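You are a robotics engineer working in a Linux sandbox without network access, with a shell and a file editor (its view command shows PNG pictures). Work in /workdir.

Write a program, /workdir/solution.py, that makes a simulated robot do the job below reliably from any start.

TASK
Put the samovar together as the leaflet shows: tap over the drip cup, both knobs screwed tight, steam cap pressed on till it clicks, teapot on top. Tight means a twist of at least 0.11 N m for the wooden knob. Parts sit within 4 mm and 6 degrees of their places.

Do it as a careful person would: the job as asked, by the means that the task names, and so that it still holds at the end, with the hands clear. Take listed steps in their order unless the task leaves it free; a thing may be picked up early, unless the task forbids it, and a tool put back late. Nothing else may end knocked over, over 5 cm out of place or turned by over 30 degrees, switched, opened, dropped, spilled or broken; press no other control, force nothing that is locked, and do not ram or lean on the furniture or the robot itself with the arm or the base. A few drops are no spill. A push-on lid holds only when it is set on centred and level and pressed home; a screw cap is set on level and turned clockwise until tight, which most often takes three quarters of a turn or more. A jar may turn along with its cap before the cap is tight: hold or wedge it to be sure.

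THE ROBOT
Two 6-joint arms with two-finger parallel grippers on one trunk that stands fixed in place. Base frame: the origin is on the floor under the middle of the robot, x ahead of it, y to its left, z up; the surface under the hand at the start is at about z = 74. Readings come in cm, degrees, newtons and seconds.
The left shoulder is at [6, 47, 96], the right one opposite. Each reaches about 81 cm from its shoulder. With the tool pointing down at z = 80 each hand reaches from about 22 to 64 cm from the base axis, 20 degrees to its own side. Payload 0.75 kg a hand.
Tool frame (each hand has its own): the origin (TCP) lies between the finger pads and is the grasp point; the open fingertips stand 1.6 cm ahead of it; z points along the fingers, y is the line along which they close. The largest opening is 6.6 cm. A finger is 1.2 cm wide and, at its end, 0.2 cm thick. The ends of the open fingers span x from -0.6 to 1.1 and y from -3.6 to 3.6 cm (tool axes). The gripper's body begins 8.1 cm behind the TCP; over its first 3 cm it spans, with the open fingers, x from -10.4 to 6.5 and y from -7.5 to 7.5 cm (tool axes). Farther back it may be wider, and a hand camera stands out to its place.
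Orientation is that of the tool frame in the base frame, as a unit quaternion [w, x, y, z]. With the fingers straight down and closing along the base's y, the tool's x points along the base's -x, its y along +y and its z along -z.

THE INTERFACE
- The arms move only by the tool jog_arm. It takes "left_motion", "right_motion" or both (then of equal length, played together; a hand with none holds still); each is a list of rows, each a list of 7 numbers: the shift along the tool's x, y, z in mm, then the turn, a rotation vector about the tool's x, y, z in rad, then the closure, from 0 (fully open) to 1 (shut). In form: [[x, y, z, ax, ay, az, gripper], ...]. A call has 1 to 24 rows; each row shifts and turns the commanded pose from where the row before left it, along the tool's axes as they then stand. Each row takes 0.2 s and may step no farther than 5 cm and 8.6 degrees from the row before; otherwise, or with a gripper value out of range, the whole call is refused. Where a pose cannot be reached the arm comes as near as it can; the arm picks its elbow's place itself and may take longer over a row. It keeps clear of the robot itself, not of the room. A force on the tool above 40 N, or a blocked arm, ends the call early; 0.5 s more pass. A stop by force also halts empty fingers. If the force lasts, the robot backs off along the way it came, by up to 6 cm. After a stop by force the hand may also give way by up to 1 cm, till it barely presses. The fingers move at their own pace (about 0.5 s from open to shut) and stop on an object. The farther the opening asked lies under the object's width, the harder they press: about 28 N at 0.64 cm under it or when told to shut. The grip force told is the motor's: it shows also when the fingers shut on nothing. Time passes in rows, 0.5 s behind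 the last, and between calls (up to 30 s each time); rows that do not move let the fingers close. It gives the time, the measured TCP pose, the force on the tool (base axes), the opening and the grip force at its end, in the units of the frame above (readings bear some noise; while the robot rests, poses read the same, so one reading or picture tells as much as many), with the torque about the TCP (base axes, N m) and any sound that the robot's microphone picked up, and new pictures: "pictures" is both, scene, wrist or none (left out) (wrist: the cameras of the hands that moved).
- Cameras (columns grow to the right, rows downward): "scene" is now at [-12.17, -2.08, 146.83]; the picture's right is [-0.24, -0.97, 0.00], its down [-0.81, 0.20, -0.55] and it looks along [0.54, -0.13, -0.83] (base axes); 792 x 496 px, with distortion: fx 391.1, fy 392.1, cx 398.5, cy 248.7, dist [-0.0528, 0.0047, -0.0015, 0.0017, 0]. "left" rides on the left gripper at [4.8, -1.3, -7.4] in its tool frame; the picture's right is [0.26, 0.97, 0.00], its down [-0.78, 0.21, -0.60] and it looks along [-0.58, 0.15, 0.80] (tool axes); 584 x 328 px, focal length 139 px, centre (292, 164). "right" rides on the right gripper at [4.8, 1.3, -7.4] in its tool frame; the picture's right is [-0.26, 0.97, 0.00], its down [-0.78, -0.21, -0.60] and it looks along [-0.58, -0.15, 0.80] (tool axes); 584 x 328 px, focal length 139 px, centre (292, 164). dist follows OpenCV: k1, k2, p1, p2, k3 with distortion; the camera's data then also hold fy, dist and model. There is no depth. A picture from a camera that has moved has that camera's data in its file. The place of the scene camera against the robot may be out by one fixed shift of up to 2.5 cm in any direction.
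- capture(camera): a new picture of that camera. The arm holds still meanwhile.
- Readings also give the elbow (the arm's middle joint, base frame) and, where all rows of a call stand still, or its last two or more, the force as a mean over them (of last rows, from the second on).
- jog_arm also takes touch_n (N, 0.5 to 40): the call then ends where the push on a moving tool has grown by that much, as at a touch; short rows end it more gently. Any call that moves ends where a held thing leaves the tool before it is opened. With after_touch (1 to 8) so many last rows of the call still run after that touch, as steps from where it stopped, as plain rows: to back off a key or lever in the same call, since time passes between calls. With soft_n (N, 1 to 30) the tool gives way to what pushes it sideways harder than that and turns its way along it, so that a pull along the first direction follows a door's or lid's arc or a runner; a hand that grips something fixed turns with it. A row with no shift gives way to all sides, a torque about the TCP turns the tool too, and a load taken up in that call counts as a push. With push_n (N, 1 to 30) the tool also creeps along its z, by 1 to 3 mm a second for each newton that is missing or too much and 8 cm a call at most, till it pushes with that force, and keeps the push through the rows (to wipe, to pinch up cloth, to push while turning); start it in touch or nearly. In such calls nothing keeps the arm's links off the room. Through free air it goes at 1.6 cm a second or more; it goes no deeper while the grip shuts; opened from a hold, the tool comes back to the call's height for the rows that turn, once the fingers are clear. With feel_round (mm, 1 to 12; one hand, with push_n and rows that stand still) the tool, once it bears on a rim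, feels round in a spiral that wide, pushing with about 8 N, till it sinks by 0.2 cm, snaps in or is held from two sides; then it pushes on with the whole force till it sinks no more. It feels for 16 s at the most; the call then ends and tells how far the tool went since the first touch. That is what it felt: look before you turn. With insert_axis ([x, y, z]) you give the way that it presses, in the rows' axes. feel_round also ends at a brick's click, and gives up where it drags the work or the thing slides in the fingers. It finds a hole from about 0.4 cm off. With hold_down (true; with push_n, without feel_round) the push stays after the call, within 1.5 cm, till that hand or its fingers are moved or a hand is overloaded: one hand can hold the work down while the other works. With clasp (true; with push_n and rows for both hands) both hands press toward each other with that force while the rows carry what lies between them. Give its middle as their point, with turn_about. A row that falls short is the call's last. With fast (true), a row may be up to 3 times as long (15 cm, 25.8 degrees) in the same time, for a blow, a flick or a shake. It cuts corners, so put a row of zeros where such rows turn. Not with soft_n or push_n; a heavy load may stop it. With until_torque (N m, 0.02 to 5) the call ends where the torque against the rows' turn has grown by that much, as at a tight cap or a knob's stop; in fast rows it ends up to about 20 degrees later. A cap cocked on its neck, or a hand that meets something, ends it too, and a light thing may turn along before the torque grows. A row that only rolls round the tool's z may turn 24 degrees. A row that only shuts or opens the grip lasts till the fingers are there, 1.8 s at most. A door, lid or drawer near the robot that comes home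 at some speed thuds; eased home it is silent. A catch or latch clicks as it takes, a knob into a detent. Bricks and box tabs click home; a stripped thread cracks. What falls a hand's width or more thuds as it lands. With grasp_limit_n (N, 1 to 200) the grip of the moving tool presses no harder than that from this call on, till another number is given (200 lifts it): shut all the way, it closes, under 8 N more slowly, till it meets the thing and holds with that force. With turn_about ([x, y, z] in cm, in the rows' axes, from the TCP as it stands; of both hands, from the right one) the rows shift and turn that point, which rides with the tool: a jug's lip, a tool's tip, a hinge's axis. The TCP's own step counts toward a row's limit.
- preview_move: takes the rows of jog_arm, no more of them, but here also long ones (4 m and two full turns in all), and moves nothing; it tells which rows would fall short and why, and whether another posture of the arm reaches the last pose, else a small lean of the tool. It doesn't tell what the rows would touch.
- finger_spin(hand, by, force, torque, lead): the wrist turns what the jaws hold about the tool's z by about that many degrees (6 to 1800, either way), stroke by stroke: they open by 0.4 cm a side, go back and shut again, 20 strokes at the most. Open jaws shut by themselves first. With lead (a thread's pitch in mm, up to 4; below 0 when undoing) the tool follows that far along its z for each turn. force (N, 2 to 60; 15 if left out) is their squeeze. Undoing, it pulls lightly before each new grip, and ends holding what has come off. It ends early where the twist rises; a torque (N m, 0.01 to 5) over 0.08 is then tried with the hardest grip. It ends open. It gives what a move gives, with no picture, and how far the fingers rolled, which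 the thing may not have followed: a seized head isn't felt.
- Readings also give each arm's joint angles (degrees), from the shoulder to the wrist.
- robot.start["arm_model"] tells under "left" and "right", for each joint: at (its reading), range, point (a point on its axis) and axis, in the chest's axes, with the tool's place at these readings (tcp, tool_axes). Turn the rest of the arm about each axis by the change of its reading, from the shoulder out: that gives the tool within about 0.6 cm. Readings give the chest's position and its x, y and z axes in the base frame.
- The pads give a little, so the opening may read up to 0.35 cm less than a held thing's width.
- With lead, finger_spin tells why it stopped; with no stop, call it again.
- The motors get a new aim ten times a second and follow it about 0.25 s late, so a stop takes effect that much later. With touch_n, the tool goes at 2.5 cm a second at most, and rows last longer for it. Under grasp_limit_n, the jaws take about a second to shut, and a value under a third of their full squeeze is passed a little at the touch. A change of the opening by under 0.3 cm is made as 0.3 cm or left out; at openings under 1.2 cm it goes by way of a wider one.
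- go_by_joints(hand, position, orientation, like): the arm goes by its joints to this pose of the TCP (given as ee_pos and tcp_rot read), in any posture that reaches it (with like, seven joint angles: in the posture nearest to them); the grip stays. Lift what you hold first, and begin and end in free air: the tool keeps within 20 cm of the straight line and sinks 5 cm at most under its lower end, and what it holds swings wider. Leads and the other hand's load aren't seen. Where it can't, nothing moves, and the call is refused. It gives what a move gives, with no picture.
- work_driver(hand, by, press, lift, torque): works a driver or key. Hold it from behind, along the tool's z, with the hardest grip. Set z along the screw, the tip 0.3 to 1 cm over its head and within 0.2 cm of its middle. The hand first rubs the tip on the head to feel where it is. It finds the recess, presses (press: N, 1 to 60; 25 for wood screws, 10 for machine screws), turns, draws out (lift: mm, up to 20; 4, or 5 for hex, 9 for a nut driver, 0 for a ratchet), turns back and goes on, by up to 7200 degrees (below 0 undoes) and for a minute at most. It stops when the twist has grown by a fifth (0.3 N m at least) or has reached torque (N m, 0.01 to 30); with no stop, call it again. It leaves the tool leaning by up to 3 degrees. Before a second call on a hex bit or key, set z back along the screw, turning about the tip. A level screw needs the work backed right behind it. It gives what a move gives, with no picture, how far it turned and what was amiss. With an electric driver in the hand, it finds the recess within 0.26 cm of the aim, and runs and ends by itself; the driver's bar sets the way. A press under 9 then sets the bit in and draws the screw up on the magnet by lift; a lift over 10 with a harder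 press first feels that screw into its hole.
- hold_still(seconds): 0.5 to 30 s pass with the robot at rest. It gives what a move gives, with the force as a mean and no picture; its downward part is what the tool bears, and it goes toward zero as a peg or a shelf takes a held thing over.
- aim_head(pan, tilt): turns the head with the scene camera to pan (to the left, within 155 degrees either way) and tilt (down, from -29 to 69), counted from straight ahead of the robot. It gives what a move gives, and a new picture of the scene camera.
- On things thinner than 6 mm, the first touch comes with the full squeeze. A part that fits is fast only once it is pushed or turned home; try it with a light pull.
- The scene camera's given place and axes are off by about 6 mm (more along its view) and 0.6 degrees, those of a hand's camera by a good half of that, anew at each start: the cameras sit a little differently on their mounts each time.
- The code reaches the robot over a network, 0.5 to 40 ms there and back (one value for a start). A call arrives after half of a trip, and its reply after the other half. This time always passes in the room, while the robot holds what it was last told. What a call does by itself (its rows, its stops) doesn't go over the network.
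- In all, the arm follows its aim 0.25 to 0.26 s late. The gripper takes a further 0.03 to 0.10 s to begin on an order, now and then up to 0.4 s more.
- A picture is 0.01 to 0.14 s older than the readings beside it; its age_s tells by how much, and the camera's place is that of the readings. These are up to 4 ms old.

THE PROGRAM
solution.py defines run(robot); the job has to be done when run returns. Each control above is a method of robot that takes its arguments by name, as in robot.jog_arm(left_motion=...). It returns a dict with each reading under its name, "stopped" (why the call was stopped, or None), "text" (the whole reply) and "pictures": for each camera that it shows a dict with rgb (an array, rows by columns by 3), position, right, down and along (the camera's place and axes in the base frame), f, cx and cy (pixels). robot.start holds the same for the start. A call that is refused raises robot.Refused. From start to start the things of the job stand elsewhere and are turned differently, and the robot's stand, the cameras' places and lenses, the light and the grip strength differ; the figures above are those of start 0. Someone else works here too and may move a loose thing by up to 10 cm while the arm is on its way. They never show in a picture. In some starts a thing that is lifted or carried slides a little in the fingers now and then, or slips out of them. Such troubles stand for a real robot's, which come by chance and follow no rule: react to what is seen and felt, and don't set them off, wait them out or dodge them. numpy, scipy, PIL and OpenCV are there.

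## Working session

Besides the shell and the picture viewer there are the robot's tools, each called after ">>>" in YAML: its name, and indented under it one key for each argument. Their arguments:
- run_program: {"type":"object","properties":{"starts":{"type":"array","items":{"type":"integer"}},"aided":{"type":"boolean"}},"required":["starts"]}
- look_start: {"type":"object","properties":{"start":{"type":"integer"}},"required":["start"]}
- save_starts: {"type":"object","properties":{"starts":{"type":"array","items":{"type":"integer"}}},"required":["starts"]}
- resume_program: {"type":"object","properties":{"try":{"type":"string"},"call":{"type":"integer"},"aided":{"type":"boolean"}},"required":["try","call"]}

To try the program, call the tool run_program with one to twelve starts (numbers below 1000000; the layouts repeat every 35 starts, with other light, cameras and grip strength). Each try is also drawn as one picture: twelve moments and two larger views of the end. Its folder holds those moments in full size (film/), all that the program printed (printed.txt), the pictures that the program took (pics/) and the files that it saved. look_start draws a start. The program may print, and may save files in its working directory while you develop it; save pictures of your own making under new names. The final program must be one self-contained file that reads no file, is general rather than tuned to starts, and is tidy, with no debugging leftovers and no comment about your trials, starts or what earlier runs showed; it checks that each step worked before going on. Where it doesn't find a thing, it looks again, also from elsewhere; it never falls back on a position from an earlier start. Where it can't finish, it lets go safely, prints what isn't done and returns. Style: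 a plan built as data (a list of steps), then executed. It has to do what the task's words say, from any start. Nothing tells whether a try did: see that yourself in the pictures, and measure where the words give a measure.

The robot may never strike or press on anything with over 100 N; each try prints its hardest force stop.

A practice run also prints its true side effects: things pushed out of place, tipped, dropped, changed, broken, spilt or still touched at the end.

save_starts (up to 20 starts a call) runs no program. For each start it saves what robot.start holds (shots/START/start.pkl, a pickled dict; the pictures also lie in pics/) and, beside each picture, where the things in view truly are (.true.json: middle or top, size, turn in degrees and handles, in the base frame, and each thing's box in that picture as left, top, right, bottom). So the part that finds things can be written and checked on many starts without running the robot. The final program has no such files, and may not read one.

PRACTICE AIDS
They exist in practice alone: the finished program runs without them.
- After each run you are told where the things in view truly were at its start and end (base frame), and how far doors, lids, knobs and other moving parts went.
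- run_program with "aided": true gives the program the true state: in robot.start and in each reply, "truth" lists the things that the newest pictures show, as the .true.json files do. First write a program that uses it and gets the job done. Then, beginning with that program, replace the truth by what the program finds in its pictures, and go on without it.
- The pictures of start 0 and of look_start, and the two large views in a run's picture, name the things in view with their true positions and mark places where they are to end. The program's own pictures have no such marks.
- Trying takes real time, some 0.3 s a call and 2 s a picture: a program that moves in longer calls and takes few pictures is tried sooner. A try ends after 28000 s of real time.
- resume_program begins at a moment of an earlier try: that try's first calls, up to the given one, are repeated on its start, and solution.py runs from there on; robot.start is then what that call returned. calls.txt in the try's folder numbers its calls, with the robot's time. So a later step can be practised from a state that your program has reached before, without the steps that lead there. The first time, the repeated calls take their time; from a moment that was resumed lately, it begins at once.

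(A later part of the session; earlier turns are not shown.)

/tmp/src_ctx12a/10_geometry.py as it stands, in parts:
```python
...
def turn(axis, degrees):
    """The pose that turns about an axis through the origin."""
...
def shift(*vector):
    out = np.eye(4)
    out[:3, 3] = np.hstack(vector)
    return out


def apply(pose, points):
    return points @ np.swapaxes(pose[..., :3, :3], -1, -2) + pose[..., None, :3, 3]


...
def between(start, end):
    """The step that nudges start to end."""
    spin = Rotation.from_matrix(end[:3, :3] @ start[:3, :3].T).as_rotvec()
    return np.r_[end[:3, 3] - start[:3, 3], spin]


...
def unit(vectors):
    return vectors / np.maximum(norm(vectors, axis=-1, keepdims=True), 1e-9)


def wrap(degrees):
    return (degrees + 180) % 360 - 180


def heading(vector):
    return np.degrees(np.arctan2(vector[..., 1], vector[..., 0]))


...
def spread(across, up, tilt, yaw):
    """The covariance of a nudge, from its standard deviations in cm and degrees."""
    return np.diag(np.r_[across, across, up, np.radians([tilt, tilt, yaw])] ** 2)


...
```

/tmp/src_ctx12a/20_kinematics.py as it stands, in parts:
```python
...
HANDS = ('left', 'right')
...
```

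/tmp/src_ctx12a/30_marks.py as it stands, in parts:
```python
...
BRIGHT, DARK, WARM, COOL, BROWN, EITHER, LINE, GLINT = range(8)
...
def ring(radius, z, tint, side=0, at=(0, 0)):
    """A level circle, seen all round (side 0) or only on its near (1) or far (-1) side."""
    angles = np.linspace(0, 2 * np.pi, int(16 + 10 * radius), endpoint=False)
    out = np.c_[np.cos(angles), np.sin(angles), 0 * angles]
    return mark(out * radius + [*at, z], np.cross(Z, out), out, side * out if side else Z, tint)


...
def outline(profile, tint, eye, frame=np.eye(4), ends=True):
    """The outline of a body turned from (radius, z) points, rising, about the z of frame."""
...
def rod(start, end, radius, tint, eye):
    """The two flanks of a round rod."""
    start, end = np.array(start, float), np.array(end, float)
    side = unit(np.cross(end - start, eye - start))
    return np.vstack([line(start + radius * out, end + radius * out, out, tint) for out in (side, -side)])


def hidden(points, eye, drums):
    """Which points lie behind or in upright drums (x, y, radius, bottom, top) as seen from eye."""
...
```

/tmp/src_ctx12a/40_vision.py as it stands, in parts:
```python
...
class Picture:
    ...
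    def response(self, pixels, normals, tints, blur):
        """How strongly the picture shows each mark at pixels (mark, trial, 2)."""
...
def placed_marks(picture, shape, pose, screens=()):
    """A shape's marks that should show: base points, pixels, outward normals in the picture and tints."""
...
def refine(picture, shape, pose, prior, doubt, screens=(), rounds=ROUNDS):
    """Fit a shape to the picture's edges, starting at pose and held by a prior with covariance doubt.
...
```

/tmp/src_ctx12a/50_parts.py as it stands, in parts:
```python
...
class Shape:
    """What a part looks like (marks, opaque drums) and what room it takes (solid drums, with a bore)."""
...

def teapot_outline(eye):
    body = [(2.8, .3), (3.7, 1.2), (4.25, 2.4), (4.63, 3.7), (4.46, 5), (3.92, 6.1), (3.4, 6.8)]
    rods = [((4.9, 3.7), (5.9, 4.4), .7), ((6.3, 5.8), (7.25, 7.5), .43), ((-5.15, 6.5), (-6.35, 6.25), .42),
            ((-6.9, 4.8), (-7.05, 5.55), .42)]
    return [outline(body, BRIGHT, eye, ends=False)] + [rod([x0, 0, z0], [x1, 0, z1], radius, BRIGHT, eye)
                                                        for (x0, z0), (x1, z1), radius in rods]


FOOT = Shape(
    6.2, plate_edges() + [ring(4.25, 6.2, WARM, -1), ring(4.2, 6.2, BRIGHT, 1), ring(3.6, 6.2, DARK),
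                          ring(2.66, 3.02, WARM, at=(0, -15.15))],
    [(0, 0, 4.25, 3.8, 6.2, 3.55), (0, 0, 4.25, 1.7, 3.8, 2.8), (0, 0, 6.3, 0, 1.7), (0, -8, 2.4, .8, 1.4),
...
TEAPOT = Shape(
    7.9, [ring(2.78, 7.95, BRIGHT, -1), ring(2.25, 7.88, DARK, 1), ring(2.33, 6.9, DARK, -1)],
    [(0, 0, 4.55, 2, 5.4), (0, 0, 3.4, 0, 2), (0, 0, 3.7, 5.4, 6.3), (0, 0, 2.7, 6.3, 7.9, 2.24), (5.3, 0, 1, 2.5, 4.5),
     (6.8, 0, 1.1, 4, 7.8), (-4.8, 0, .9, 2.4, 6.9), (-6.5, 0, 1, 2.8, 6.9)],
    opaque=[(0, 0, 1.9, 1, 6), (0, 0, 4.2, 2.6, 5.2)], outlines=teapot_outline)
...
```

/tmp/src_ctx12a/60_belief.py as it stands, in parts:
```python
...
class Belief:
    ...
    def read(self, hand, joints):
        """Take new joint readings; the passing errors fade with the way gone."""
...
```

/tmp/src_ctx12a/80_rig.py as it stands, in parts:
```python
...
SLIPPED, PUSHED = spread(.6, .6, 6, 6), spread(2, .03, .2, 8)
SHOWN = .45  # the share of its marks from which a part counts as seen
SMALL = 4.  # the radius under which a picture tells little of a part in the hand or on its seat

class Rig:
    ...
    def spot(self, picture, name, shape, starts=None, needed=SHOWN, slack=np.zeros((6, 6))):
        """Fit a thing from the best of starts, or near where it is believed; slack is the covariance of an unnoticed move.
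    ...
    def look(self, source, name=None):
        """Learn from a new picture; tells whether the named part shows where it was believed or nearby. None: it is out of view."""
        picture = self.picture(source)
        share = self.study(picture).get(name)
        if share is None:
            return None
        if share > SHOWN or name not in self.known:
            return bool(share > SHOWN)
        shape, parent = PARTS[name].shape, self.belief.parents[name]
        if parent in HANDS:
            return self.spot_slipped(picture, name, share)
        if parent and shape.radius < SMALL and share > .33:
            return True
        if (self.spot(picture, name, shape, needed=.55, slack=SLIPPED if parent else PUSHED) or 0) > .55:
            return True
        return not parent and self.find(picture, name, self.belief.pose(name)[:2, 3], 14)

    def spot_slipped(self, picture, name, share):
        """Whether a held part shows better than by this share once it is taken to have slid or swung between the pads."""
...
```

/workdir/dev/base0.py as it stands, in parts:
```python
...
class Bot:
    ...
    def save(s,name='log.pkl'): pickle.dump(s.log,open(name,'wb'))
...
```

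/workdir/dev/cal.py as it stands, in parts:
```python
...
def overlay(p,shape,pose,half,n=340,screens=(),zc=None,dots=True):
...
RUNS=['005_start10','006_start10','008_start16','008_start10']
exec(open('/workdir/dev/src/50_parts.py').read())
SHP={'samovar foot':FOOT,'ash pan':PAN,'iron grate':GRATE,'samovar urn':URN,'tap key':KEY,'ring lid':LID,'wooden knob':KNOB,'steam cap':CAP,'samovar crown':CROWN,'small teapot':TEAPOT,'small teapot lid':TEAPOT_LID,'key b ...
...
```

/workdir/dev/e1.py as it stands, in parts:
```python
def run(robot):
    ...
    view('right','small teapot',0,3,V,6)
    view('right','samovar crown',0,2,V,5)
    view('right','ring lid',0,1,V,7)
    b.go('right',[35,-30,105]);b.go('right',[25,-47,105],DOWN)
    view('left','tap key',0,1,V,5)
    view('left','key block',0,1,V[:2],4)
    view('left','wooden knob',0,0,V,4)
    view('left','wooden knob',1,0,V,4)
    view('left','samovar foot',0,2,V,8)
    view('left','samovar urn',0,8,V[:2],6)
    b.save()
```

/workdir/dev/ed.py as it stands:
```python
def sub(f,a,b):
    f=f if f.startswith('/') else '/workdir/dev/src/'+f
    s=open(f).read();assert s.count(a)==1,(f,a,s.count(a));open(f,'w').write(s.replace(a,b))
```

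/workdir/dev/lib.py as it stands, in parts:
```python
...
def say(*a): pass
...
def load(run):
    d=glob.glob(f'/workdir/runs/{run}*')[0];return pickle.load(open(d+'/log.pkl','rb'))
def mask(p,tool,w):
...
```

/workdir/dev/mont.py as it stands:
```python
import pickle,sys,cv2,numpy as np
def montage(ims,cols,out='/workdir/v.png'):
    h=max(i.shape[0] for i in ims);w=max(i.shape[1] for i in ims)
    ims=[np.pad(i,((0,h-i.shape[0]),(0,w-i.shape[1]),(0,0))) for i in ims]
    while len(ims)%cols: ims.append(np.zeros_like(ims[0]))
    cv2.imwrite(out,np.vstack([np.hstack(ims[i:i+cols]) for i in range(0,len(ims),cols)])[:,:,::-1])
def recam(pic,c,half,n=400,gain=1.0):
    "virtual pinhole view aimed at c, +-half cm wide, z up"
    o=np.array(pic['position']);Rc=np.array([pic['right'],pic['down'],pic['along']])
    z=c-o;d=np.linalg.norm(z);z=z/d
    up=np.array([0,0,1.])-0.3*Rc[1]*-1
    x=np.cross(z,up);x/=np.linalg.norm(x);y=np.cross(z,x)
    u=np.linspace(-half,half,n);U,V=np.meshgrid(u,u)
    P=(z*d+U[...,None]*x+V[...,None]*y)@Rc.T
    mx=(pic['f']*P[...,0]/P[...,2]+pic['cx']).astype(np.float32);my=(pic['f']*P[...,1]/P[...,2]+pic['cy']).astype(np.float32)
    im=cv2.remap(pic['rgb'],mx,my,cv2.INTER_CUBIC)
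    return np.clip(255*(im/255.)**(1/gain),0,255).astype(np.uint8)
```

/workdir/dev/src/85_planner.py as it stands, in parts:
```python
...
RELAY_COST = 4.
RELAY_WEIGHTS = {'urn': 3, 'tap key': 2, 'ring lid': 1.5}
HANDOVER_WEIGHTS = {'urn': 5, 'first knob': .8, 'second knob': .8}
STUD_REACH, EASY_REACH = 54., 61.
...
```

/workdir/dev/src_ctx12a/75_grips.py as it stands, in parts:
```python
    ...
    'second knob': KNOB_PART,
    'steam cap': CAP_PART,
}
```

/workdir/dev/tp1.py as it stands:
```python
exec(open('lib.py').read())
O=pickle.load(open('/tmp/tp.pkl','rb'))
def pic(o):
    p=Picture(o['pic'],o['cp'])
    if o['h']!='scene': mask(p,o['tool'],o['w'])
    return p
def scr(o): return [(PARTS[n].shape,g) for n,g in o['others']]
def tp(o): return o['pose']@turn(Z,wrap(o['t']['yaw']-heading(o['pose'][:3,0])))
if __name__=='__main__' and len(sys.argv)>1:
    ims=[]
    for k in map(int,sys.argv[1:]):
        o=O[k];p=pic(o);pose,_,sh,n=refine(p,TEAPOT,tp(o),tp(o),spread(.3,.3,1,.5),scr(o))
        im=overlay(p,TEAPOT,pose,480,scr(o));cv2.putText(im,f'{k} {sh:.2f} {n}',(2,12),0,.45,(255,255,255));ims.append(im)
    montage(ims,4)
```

View /workdir/v.png

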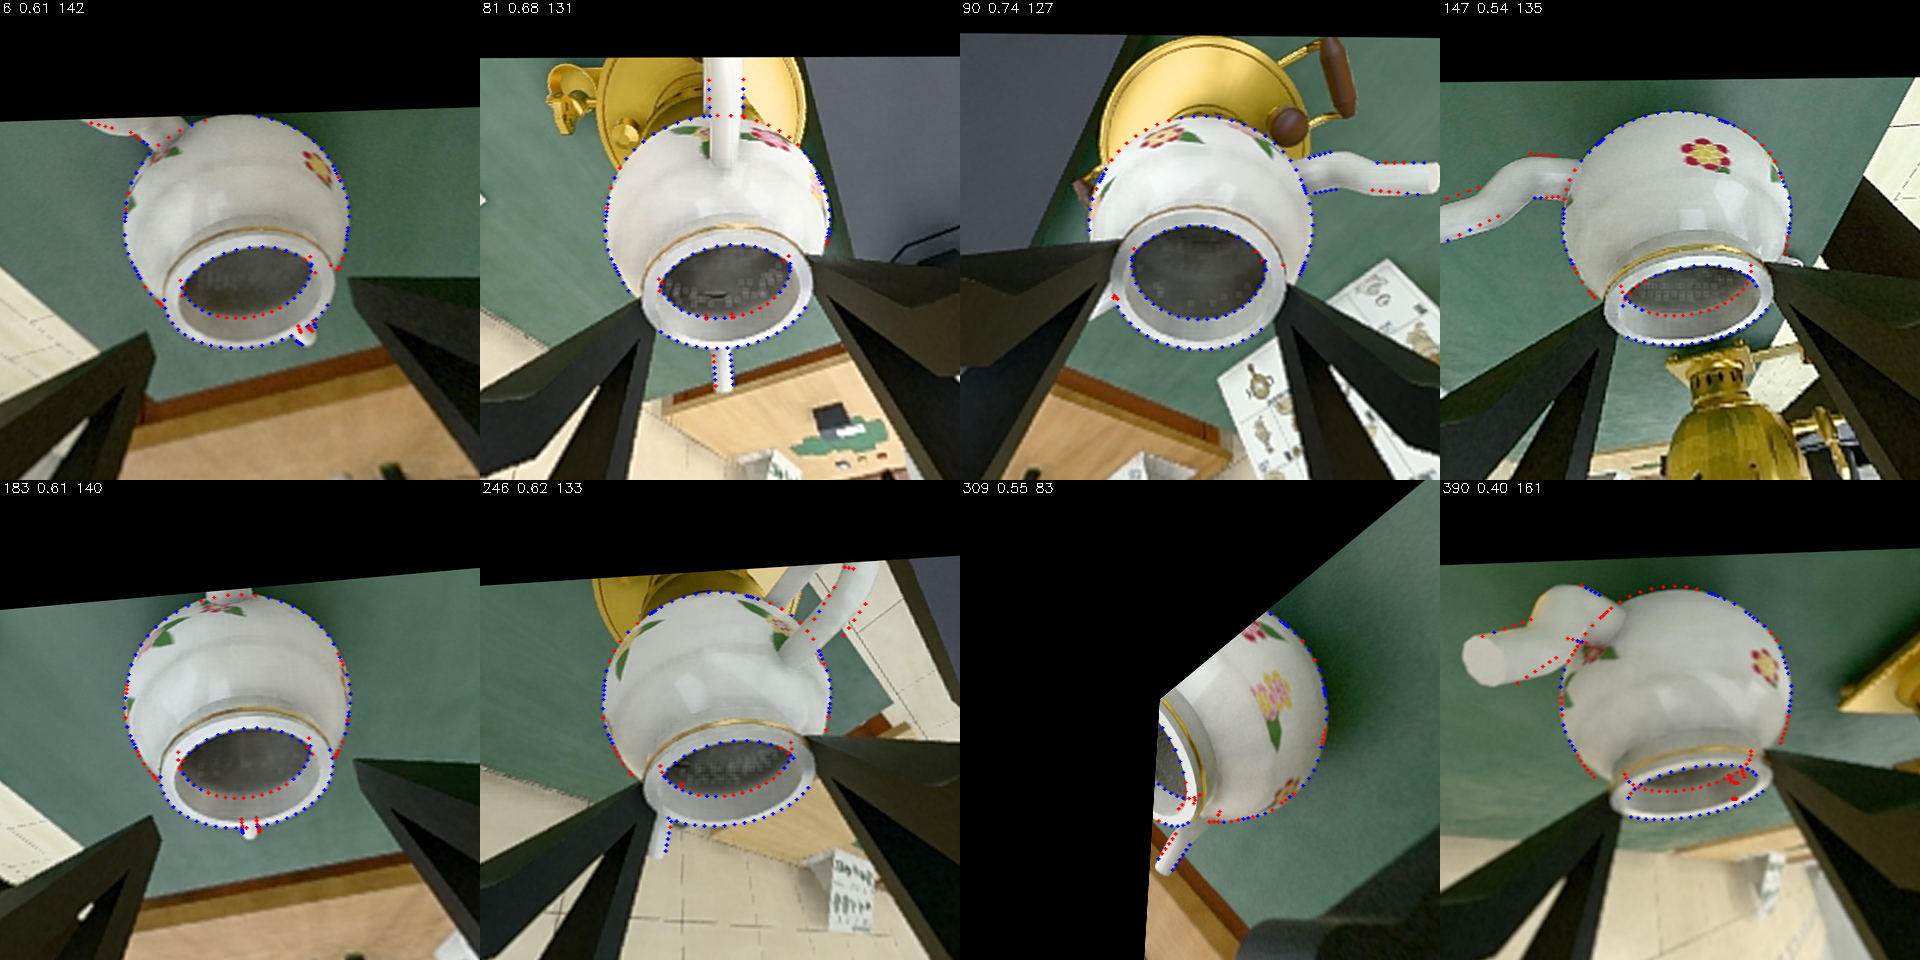

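```bash
cd /workdir/dev; cat > tp2.py <<'E'
sys_argv=__import__('sys').argv[:];__import__('sys').argv=sys_argv[:1]
exec(open('tp1.py').read())
names='r1 r2 r3 r4 r5 r6 z3 lipr lipz inr inz s0x s0z s1x s1z s2x s2z s3x s3z sr0 sr1 sr2 h0x h0z h1x h1z h2x h2z h3x h3z h4x h4z hr'.split()
x0=np.array([3.7,4.25,4.63,4.46,3.92,3.4,3.7,2.25,7.88,2.33,6.9, 4.6,3.3,5.8,4.1,6.3,5.8,7.25,7.5,.68,.55,.45, -4.2,6.3,-5.9,6.5,-7.,5.5,-6.8,4.1,-5.2,2.8,.42])
if len(sys_argv)>1: x0=np.load('/tmp/tpx.npy')
def shape(x):
    d=dict(zip(names,x))
    def outl(eye):
        body=[(2.8,.3),(d['r1'],1.2),(d['r2'],2.4),(d['r3'],d['z3']),(d['r4'],5),(d['r5'],6.1),(d['r6'],6.8)]
        rods=[((d[f's{k}x'],d[f's{k}z']),(d[f's{k+1}x'],d[f's{k+1}z']),d[f'sr{k}']) for k in range(3)]+[((d[f'h{k}x'],d[f'h{k}z']),(d[f'h{k+1}x'],d[f'h{k+1}z']),d['hr']) for k in range(4)]
        rows=np.vstack([rod([a,0,b],[c,0,e],r,BRIGHT,eye) for (a,b),(c,e),r in rods])
        return [outline(body,BRIGHT,eye,ends=False),rows[~hidden(rows[:,:3],eye,[(0,0,2.75,5,7.9),(0,0,3.8,2,6.1)])]]
    return Shape(7.9,[ring(2.78,7.95,BRIGHT,-1),ring(d['lipr'],d['lipz'],DARK,1),ring(d['inr'],d['inz'],DARK,-1)],TEAPOT.solid,TEAPOT.opaque,outl)
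S=[o for o in O if o['h']!='scene' and o['d']<24 and o['share']>.38 and o['t']['tilt']<3]
az=np.array([heading(apply(inv(o['pose']),o['cp'][None,:3,3])[0]) for o in S]);rng=np.random.default_rng(0)
S=[S[k] for b in range(-180,180,30) for k in rng.permutation(np.flatnonzero((az>=b)&(az<b+30)))[:9]];print(len(S))
Ps=[pic(o) for o in S];poses=[tp(o) for o in S]
def score(sh):
    t=0
    for p,g in zip(Ps,poses):
        _,px,nr,ti=placed_marks(p,sh,g)
        if len(px): t+=(np.tanh(p.response(px[:,None],nr,ti,blur)/70)-.2).sum()
    return t
if __name__=='__main__':
  x=x0.copy()
  for blur,st in ((1.5,.15),(1.,.1),(1.,.07),(.7,.04),(.7,.03),(.7,.02)):
    sh=shape(x);F=[refine(p,sh,g,tp(o),spread(.25,.2,1,1.),scr(o)) for p,g,o in zip(Ps,poses,S)];poses=[f[0] for f in F]
    best=score(sh);print('share',np.mean([f[2] for f in F]).round(3),np.percentile([f[2] for f in F],[2,10]),round(best))
    for k in range(len(x)):
        for sg in (1,-1):
            for _ in range(3):
                y=x.copy();y[k]+=sg*st;s=score(shape(y))-3*((y-x0)**2).sum()+3*((x-x0)**2).sum()
                if s>best: best,x=score(shape(y)),y
                else: break
  print({n:round(float(v),2) for n,v in zip(names,x)});np.save('/tmp/tpx.npy',x)
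  sh=shape(x);ims=[]
  for k in (6,81,90,147,183,246,309,390):
    o=O[k];p=pic(o);pose,_,s,n=refine(p,sh,tp(o),tp(o),spread(.3,.3,1,1),scr(o))
    im=overlay(p,sh,pose,480,scr(o));cv2.putText(im,f'{k} {s:.2f} {n}',(2,12),0,.45,(255,255,255));ims.append(im)
  montage(ims,4)
E
time python3 tp2.py
```

```text
108
share 0.569 [0.36 0.42] 4301
share 0.616 [0.43 0.5 ] 3996
share 0.641 [0.44 0.53] 4134
share 0.646 [0.43 0.54] 4423
share 0.679 [0.44 0.55] 4543
share 0.681 [0.45 0.55] 4568
{'r1': 3.35, 'r2': 4.27, 'r3': 4.59, 'r4': 4.46, 'r5': 3.81, 'r6': 3.51, 'z3': 3.81, 'lipr': 2.34, 'lipz': 7.91, 'inr': 2.37, 'inz': 6.8, 's0x': 4.87, 's0z': 3.77, 's1x': 5.94, 's1z': 4.45, 's2x': 6.3, 's2z': 6.18, 's3x': 7.3, 's3z': 7.45, 'sr0': 0.68, 'sr1': 0.55, 'sr2': 0.45, 'h0x': -4.23, 'h0z': 5.83, 'h1x': -5.69, 'h1z': 6.49, 'h2x': -7.07, 'h2z': 5.68, 'h3x': -6.85, 'h3z': 3.85, 'h4x': -5.03, 'h4z': 2.99, 'hr': 0.42}
real	1m58.722s
user	1m57.928s
sys	0m0.924s
```

View /workdir/v.png

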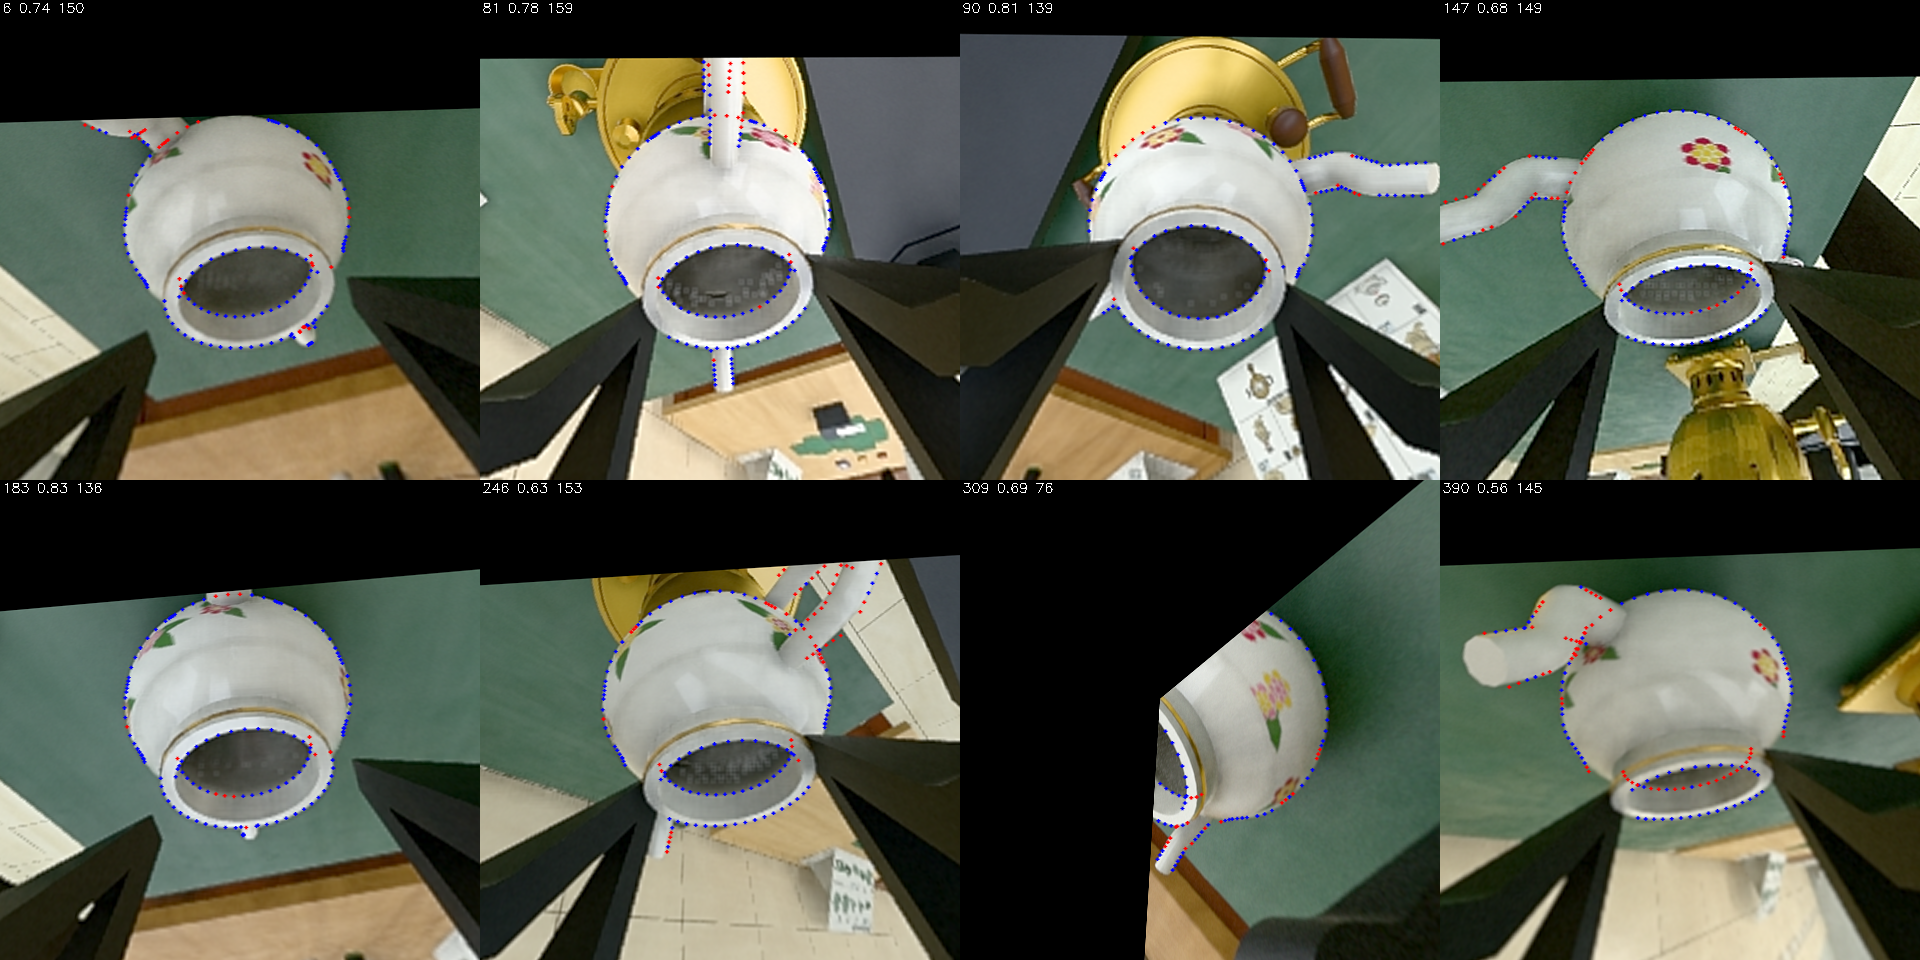

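```bash
cd /workdir/dev; python3 - <<'E'
import numpy as np
x=np.load('/tmp/tpx.npy');x[0]=3.6;x[-1]=.5;x[22:32]=[-4.3,6.05,-5.8,6.55,-7.05,5.7,-6.9,3.9,-5.2,2.9];np.save('/tmp/tpx.npy',x)
E
sed -i 's/for k in range(len(x)):/for k in range(1,len(x)):/' tp2.py; python3 tp2.py again
cat > tp3.py <<'E'
import sys;sys.argv=['x','again'];__name__='no'
exec(open('tp2.py').read())
new=shape(x0)
A=[o for o in O if o['h']!='scene' and o['d']<19 and o['share']>.35 and o['t']['tilt']==0]
for nm,sh in (('old',TEAPOT),('new',new)):
    R=[]
    for o in A:
        p=pic(o);g=shift(o['pose'][:3,3])@turn(Z,o['t']['yaw'])
        pose,_,s,n=refine(p,sh,g,g,spread(.5,.5,5,5),scr(o));to=unit((o['cp']-g)[:3,3]*[1,1,0]);side=np.cross(Z,to);st=between(g,pose)
        R.append([np.degrees(st[3:]@side),np.degrees(st[3:]@to),np.degrees(st[5]),st[:3]@to,st[2],s])
    R=np.array(R);print(nm,len(R),'pitch roll yaw toward up share: mean',R.mean(0),'sd',R.std(0),'mad',1.48*np.median(abs(R-np.median(R,0)),0),'minshare',np.sort(R[:,-1])[:4])
E
python3 tp3.py
```

```text
108
share 0.623 [0.36 0.46] 4438
share 0.618 [0.36 0.46] 4008
share 0.653 [0.42 0.48] 4232
share 0.651 [0.41 0.48] 4460
share 0.654 [0.41 0.49] 4478
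share 0.662 [0.44 0.5 ] 4505
{'r1': 3.6, 'r2': 4.27, 'r3': 4.61, 'r4': 4.46, 'r5': 3.81, 'r6': 3.51, 'z3': 3.78, 'lipr': 2.34, 'lipz': 7.91, 'inr': 2.37, 'inz': 6.8, 's0x': 5.04, 's0z': 3.78, 's1x': 5.98, 's1z': 4.56, 's2x': 6.32, 's2z': 6.18, 's3x': 7.3, 's3z': 7.45, 'sr0': 0.68, 'sr1': 0.55, 'sr2': 0.45, 'h0x': -4.28, 'h0z': 5.78, 'h1x': -5.69, 'h1z': 6.55, 'h2x': -7.05, 'h2z': 5.68, 'h3x': -6.91, 'h3z': 3.85, 'h4x': -5.01, 'h4z': 2.97, 'hr': 0.43}
108
old 120 pitch roll yaw toward up share: mean [ 0.13  0.05  0.16 -0.   -0.    0.61] sd [0.58 0.58 0.74 0.04 0.04 0.1 ] mad [0.5  0.29 0.56 0.02 0.01 0.11] minshare [0.37 0.38 0.39 0.39]
new 120 pitch roll yaw toward up share: mean [-0.24 -0.05  0.08  0.03  0.02  0.69] sd [0.5  0.37 0.53 0.06 0.05 0.1 ] mad [0.3  0.19 0.5  0.04 0.02 0.08] minshare [0.29 0.36 0.4  0.43]
```

```bash
cd /workdir/dev; cat > e_.py <<'E'
from ed import sub
s=open('src/50_parts.py').read();a=s.index('def teapot_outline');b=s.index('FOOT = Shape')
sub('50_parts.py',s[a:b],'''def teapot_outline(eye):
    body = [(2.8, .3), (3.6, 1.2), (4.27, 2.4), (4.6, 3.8), (4.46, 5), (3.83, 6.1), (3.48, 6.8)]
    spout = [(5, 3.78, .68), (5.96, 4.5, .55), (6.31, 6.18, .45), (7.3, 7.45, .45)]
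    handle = [(-4.6, 5.95, .43), (-5.69, 6.52, .43), (-7.06, 5.68, .43), (-6.93, 4.3, .43)]
    rows = np.vstack([rod([x0, 0, z0], [x1, 0, z1], radius, BRIGHT, eye)
                      for bends in (spout, handle) for (x0, z0, radius), (x1, z1, _) in zip(bends, bends[1:])])
    behind = hidden(rows[:, :3], eye, [(0, 0, 2.75, 5, 7.9), (0, 0, 3.8, 2, 6.1)])
    return [outline(body, BRIGHT, eye, ends=False), rows[~behind]]


''')
sub('50_parts.py','ring(2.25, 7.88, DARK, 1), ring(2.33, 6.9, DARK, -1)','ring(2.34, 7.91, DARK, 1), ring(2.37, 6.8, DARK, -1)')
sub('80_rig.py','''        if parent in HANDS:
            return self.spot_slipped(picture, name, share)
        if parent and shape.radius < SMALL and share > .33:
            return True
        if (self.spot(picture, name, shape, needed=.55, slack=SLIPPED if parent else PUSHED) or 0) > .55:
            return True
        return not parent''','''        if parent in HANDS:
            moved = self.spot_slipped(picture, name, share)
        elif parent and shape.radius < SMALL and share > FAINT:
            return True
        else:
            moved = (self.spot(picture, name, shape, needed=.55, slack=SLIPPED if parent else PUSHED) or 0) > .55
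        if moved or shape.radius > SMALL and (self.spot(picture, name, shape, needed=FAINT) or 0) > FAINT:
            return True
        return not parent''')
sub('80_rig.py','''SHOWN = .45  # the share of its marks from which a part counts as seen
''','''SHOWN, FAINT = .45, .35  # the shares of its marks from which a part counts as seen, at once or where no other pose fits better
''')
E
python3 e_.py; n=$(grep "passed its limit" ../runs/035_start178/say.txt | head -1 | sed 's/\[//; s/\].*//'); W=200 ./g.sh 035_start178 $((n-14)) $((n+30)) "teapot  " "turn |inch|dip " | head -50; python3 calls.py 035_start178 right $((n-7)) $((n+2))
```

```text
[971] spot teapot ok d20 sh0.67 n172/171 sur1.2 [-0.13 -0.09 0.02] [0.1 -0.2 0.3] tf [0.47 0.21 -0.05] yaw -0 tilt 0
[973] spot teapot ok d17 sh0.71 n153/154 sur0.7 [-0.01 -0.06 0.04] [0.1 -0.3 0.2] tf [0.37 0.19 -0.06] yaw -0 tilt 0
[978] pick teapot right miss [0.11 -0.04 -0.1 0. 0. -0.] [-13.05 9.18 131.74 35.41 37.23 -101.67] T c [38.5, -47.0, 77.9] tilt 0 yaw -74.0 be [-0.36 -0.12 0.03]
[980] STOPPED jog_arm stopped in row 1 (right hand): the force on the tool passed its limit at 40 N (the readings are from after the stop); the commanded pose is now the measured one
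[980] TROUBLE the right arm was stopped: stopped in row 1 (right hand): the force on the tool passed its limit at 40 N (the readings are from after the stop); the commanded pose is now the measured on
[982] STEP teapot t 1541.1
[982] LEG teapot right cost 0.9 True [38. -47. 74.] -> [37. -1. 98.] yaw -82 lean 1 tilt 30
[990] spot teapot ok d19 sh0.70 n142/142 sur1.7 [-0.2 -0. 0.06] [0.1 -0.1 0.6] tf [0.47 0.23 -0.09] yaw -0 tilt 0
[992] spot teapot ok d16 sh0.56 n160/161 sur1.2 [-0.04 -0.08 0.06] [-0. -0.2 0.5] tf [0.31 0.29 -0.09] yaw -0 tilt 0
[993] pick teapot right miss [-0.01 -0.04 -0.03 -0. -0. 0.] [-18.67 17.99 121.9 37.48 56.13 -134.78] T c [38.4, -46.9, 77.9] tilt 0 yaw -74.0 be [-0.28 -0.22 0.03]
[995] width 5.47
[998] spot teapot ok d15 sh0.52 n152/151 sur0.5 [0.02 -0.08 0.07] [-0.4 -0.4 0.8] tf [0.34 0.23 -0.08] yaw -0 tilt 0
[998] in hand [0.11 0.02 0.11 -0.36 0.43 -0.51] T c [38.4, -47.0, 80.7] tilt 0 yaw -74.0 be [-0.49 -0.04 0.08]
[998] safe way True
[1001] spot teapot ok d15 sh0.52 n152/152 sur0.1 [-0.01 -0.01 0.02] [0. 0. 0.3] tf [0.18 0.36 0.12] yaw -0 tilt 1
[1003] spot teapot ok d15 sh0.52 n152/152 sur0.0 [-0.01 0. 0.02] [0.1 -0. -0.1] tf [0.23 0.37 0.09] yaw 1 tilt 1
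[1007] settled [-0.01 -0.05 1.83 0.47 -0.3 -0.22] T c [37.3, -0.7, 104.1] tilt 1 yaw -82.0 be [-0.22 -0.34 -0.]
974 jog_arm 1531.8 [38.46, -47.24, 84.23] [-13.    6.8 131.2  33.3  40.3 -98.7] F [-2.0, -0.4, 0.9] [-0.03, -0.05, -0.02] w 6.58 0.1 
975 jog_arm 1532.7 [38.52, -47.35, 84.25] [-13.1   6.8 131.1  33.   40.3 -98.6] F [-2.6, 0.5, 0.7] [0.05, 0.08, 0.01] w 6.58 0.0 
976 jog_arm 1533.6 [38.69, -47.35, 84.4] [-13.1   6.8 130.8  33.   40.5 -98.4] F [-1.4, 0.9, -1.3] [-0.05, -0.07, -0.03] w 6.58 0.1 
977 jog_arm 1534.5 [38.75, -47.42, 84.36] [-13.1   6.8 130.8  32.9  40.2 -98.5] F [0.5, 0.3, -0.1] [0.03, 0.09, 0.01] w 6.58 0.0 
978 jog_arm 1535.7 [38.71, -47.39, 82.83] [ -13.     9.2  131.7   35.4   37.2 -101.7] F [0.3, -0.4, 0.7] [-0.02, 0.02, 0.0] w 6.58 0.1 
979 jog_arm 1537.0 [38.63, -47.38, 82.81] [ -13.1    9.2  131.7   35.2   37.4 -101.6] F [-0.8, 0.6, 0.8] [-0.06, 0.0, -0.05] w 6.58 0.0 
980 jog_arm 1537.7 [38.69, -47.38, 82.89] [ -13.1    9.1  131.7   35.2   37.5 -101.9] F [0.5, -0.3, 0.0] [-0.02, 0.03, 0.02] w 5.47 27.5 stopped in row 1 (right hand): the force on the tool passed 
981 jog_arm 1538.8 [38.68, -47.39, 82.89] [ -13.1    9.1  131.7   35.2   37.5 -101.6] F [-1.1, 0.0, 0.0] [-0.05, -0.03, -0.02] w 6.58 0.0 
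982 jog_arm 1541.1 [38.76, -47.37, 89.05] [-13.2  -0.2 128.3  28.7  48.  -92.4] F [-0.2, 0.0, -1.6] [-0.03, -0.03, 0.01] w 6.58 0.0 
```

```bash
cd /workdir/dev; cat > yw.py <<'E'
# yw.py RUN: true urn/foot and lid/urn yaws at the steps; last TURN lines
exec(open('lib.py').read());import re
for d in sorted(glob.glob('/workdir/runs/'+sys.argv[1]+'_*')):
    try: L,V=pickle.load(open(d+'/log.pkl','rb'))
    except: continue
    S=open(d+'/say.txt').read();st={}
    for m in re.finditer(r'\[(\d+)\] STEP (.*) t ',S): st.setdefault(m[2],int(m[1]))
    st['end']=len(L);T={};Yw={}
    for i,l in enumerate(L,1):
        for t in l[2].get('truth',[]): T[t['name']]=t['yaw']
        Yw[i]=(wrap(T['samovar urn']-T['samovar foot']),wrap(T['ring lid']-T['samovar urn'])) if len(T)>11 else None
    if 'crown' not in st: continue
    tn=re.findall(r'TURN (\d+) (\S+) (\S+) .*\n(?!.*(?:TURN|sprang|inch))',S)
    print(d[-3:],' '.join('%s %d,%d |'%(k[:6],*Yw[st[k]]) for k in ('tap key','first knob','second knob','steam cap','crown','end')),'slides',re.findall(r'SLIDE (urn|ring|tap|teapot)',S[S.index('STEP tap key')-3000:]),[(a,b) for a,b,c in tn])
E
python3 yw.py 034; python3 yw.py 035
```

```text
160 tap ke 1,13 | first  1,0 | second 2,-1 | steam  -2,1 | crown -1,-1 | end -1,-1 | slides ['ring', 'ring'] [('2169', '0.21'), ('2172', '0.22')]
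161 tap ke -1,50 | first  -1,0 | second 0,-1 | steam  -1,-3 | crown -1,-4 | end -1,-4 | slides ['ring'] [('2163', '0.25'), ('2169', '0.21')]
162 tap ke -1,-31 | first  -1,0 | second -1,-2 | steam  -3,-4 | crown -3,0 | end -3,0 | slides ['urn', 'ring'] [('2172', '0.24'), ('2169', '0.22')]
164 tap ke -1,115 | first  1,-1 | second 1,-3 | steam  -1,0 | crown -1,0 | end -1,0 | slides ['ring'] [('2166', '0.2'), ('2175', '0.22')]
165 tap ke 0,-1 | first  0,0 | second -1,-2 | steam  -3,3 | crown -3,3 | end -3,3 | slides ['urn', 'ring', 'ring', 'urn'] [('2169', '0.26'), ('2172', '0.22')]
166 tap ke 0,61 | first  -1,1 | second 0,-1 | steam  -2,0 | crown -2,0 | end -2,0 | slides ['ring', 'ring'] [('2171', '0.23'), ('2172', '0.21')]
167 tap ke -1,11 | first  -1,1 | second 0,-1 | steam  -3,-2 | crown -2,-4 | end -2,-4 | slides [] [('2160', '0.19'), ('2166', '0.22')]
168 tap ke 0,-59 | first  -1,0 | second 1,-1 | steam  -2,0 | crown -1,0 | end -1,0 | slides ['ring'] [('2178', '0.29'), ('2166', '0.21')]
170 tap ke 0,32 | first  0,1 | second -1,-3 | steam  -2,1 | crown -1,0 | end -1,0 | slides ['ring'] [('2172', '0.19'), ('2163', '0.22')]
172 tap ke 0,-38 | first  -1,0 | second -1,-1 | steam  0,-1 | crown 0,0 | end 0,0 | slides ['urn', 'ring'] [('2166', '0.21'), ('2169', '0.24')]
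174 tap ke 1,-15 | first  0,1 | second 0,-2 | steam  -3,0 | crown -3,0 | end -3,0 | slides ['urn', 'ring'] [('2166', '0.22'), ('2166', '0.23')]
175 tap ke -1,-26 | first  -1,0 | second 0,0 | steam  -3,-2 | crown -3,-2 | end -3,-2 | slides ['ring'] [('2164', '0.22'), ('2169', '0.24')]
178 tap ke 0,178 | first  -1,1 | second -3,-3 | steam  1,0 | crown 1,1 | end 1,1 | slides ['urn', 'ring'] [('2165', '0.19'), ('2172', '0.2')]
179 tap ke -1,35 | first  -1,0 | second -2,-1 | steam  -3,0 | crown -3,-1 | end -3,-1 | slides ['ring'] [('2166', '0.23'), ('2166', '0.22')]
180 tap ke 1,-14 | first  2,-1 | second 2,-1 | steam  0,-1 | crown 0,-1 | end 0,-1 | slides ['ring', 'ring'] [('2163', '0.21'), ('2175', '0.21')]
181 tap ke 1,29 | first  1,0 | second 0,-1 | steam  1,0 | crown 1,0 | end 1,0 | slides ['urn', 'ring', 'urn', 'ring'] [('2184', '0.21'), ('2175', '0.21')]
187 tap ke 1,-7 | first  0,1 | second 3,-1 | steam  2,-2 | crown 2,-2 | end 2,-2 | slides ['ring'] [('2166', '0.24'), ('2166', '0.21')]
```

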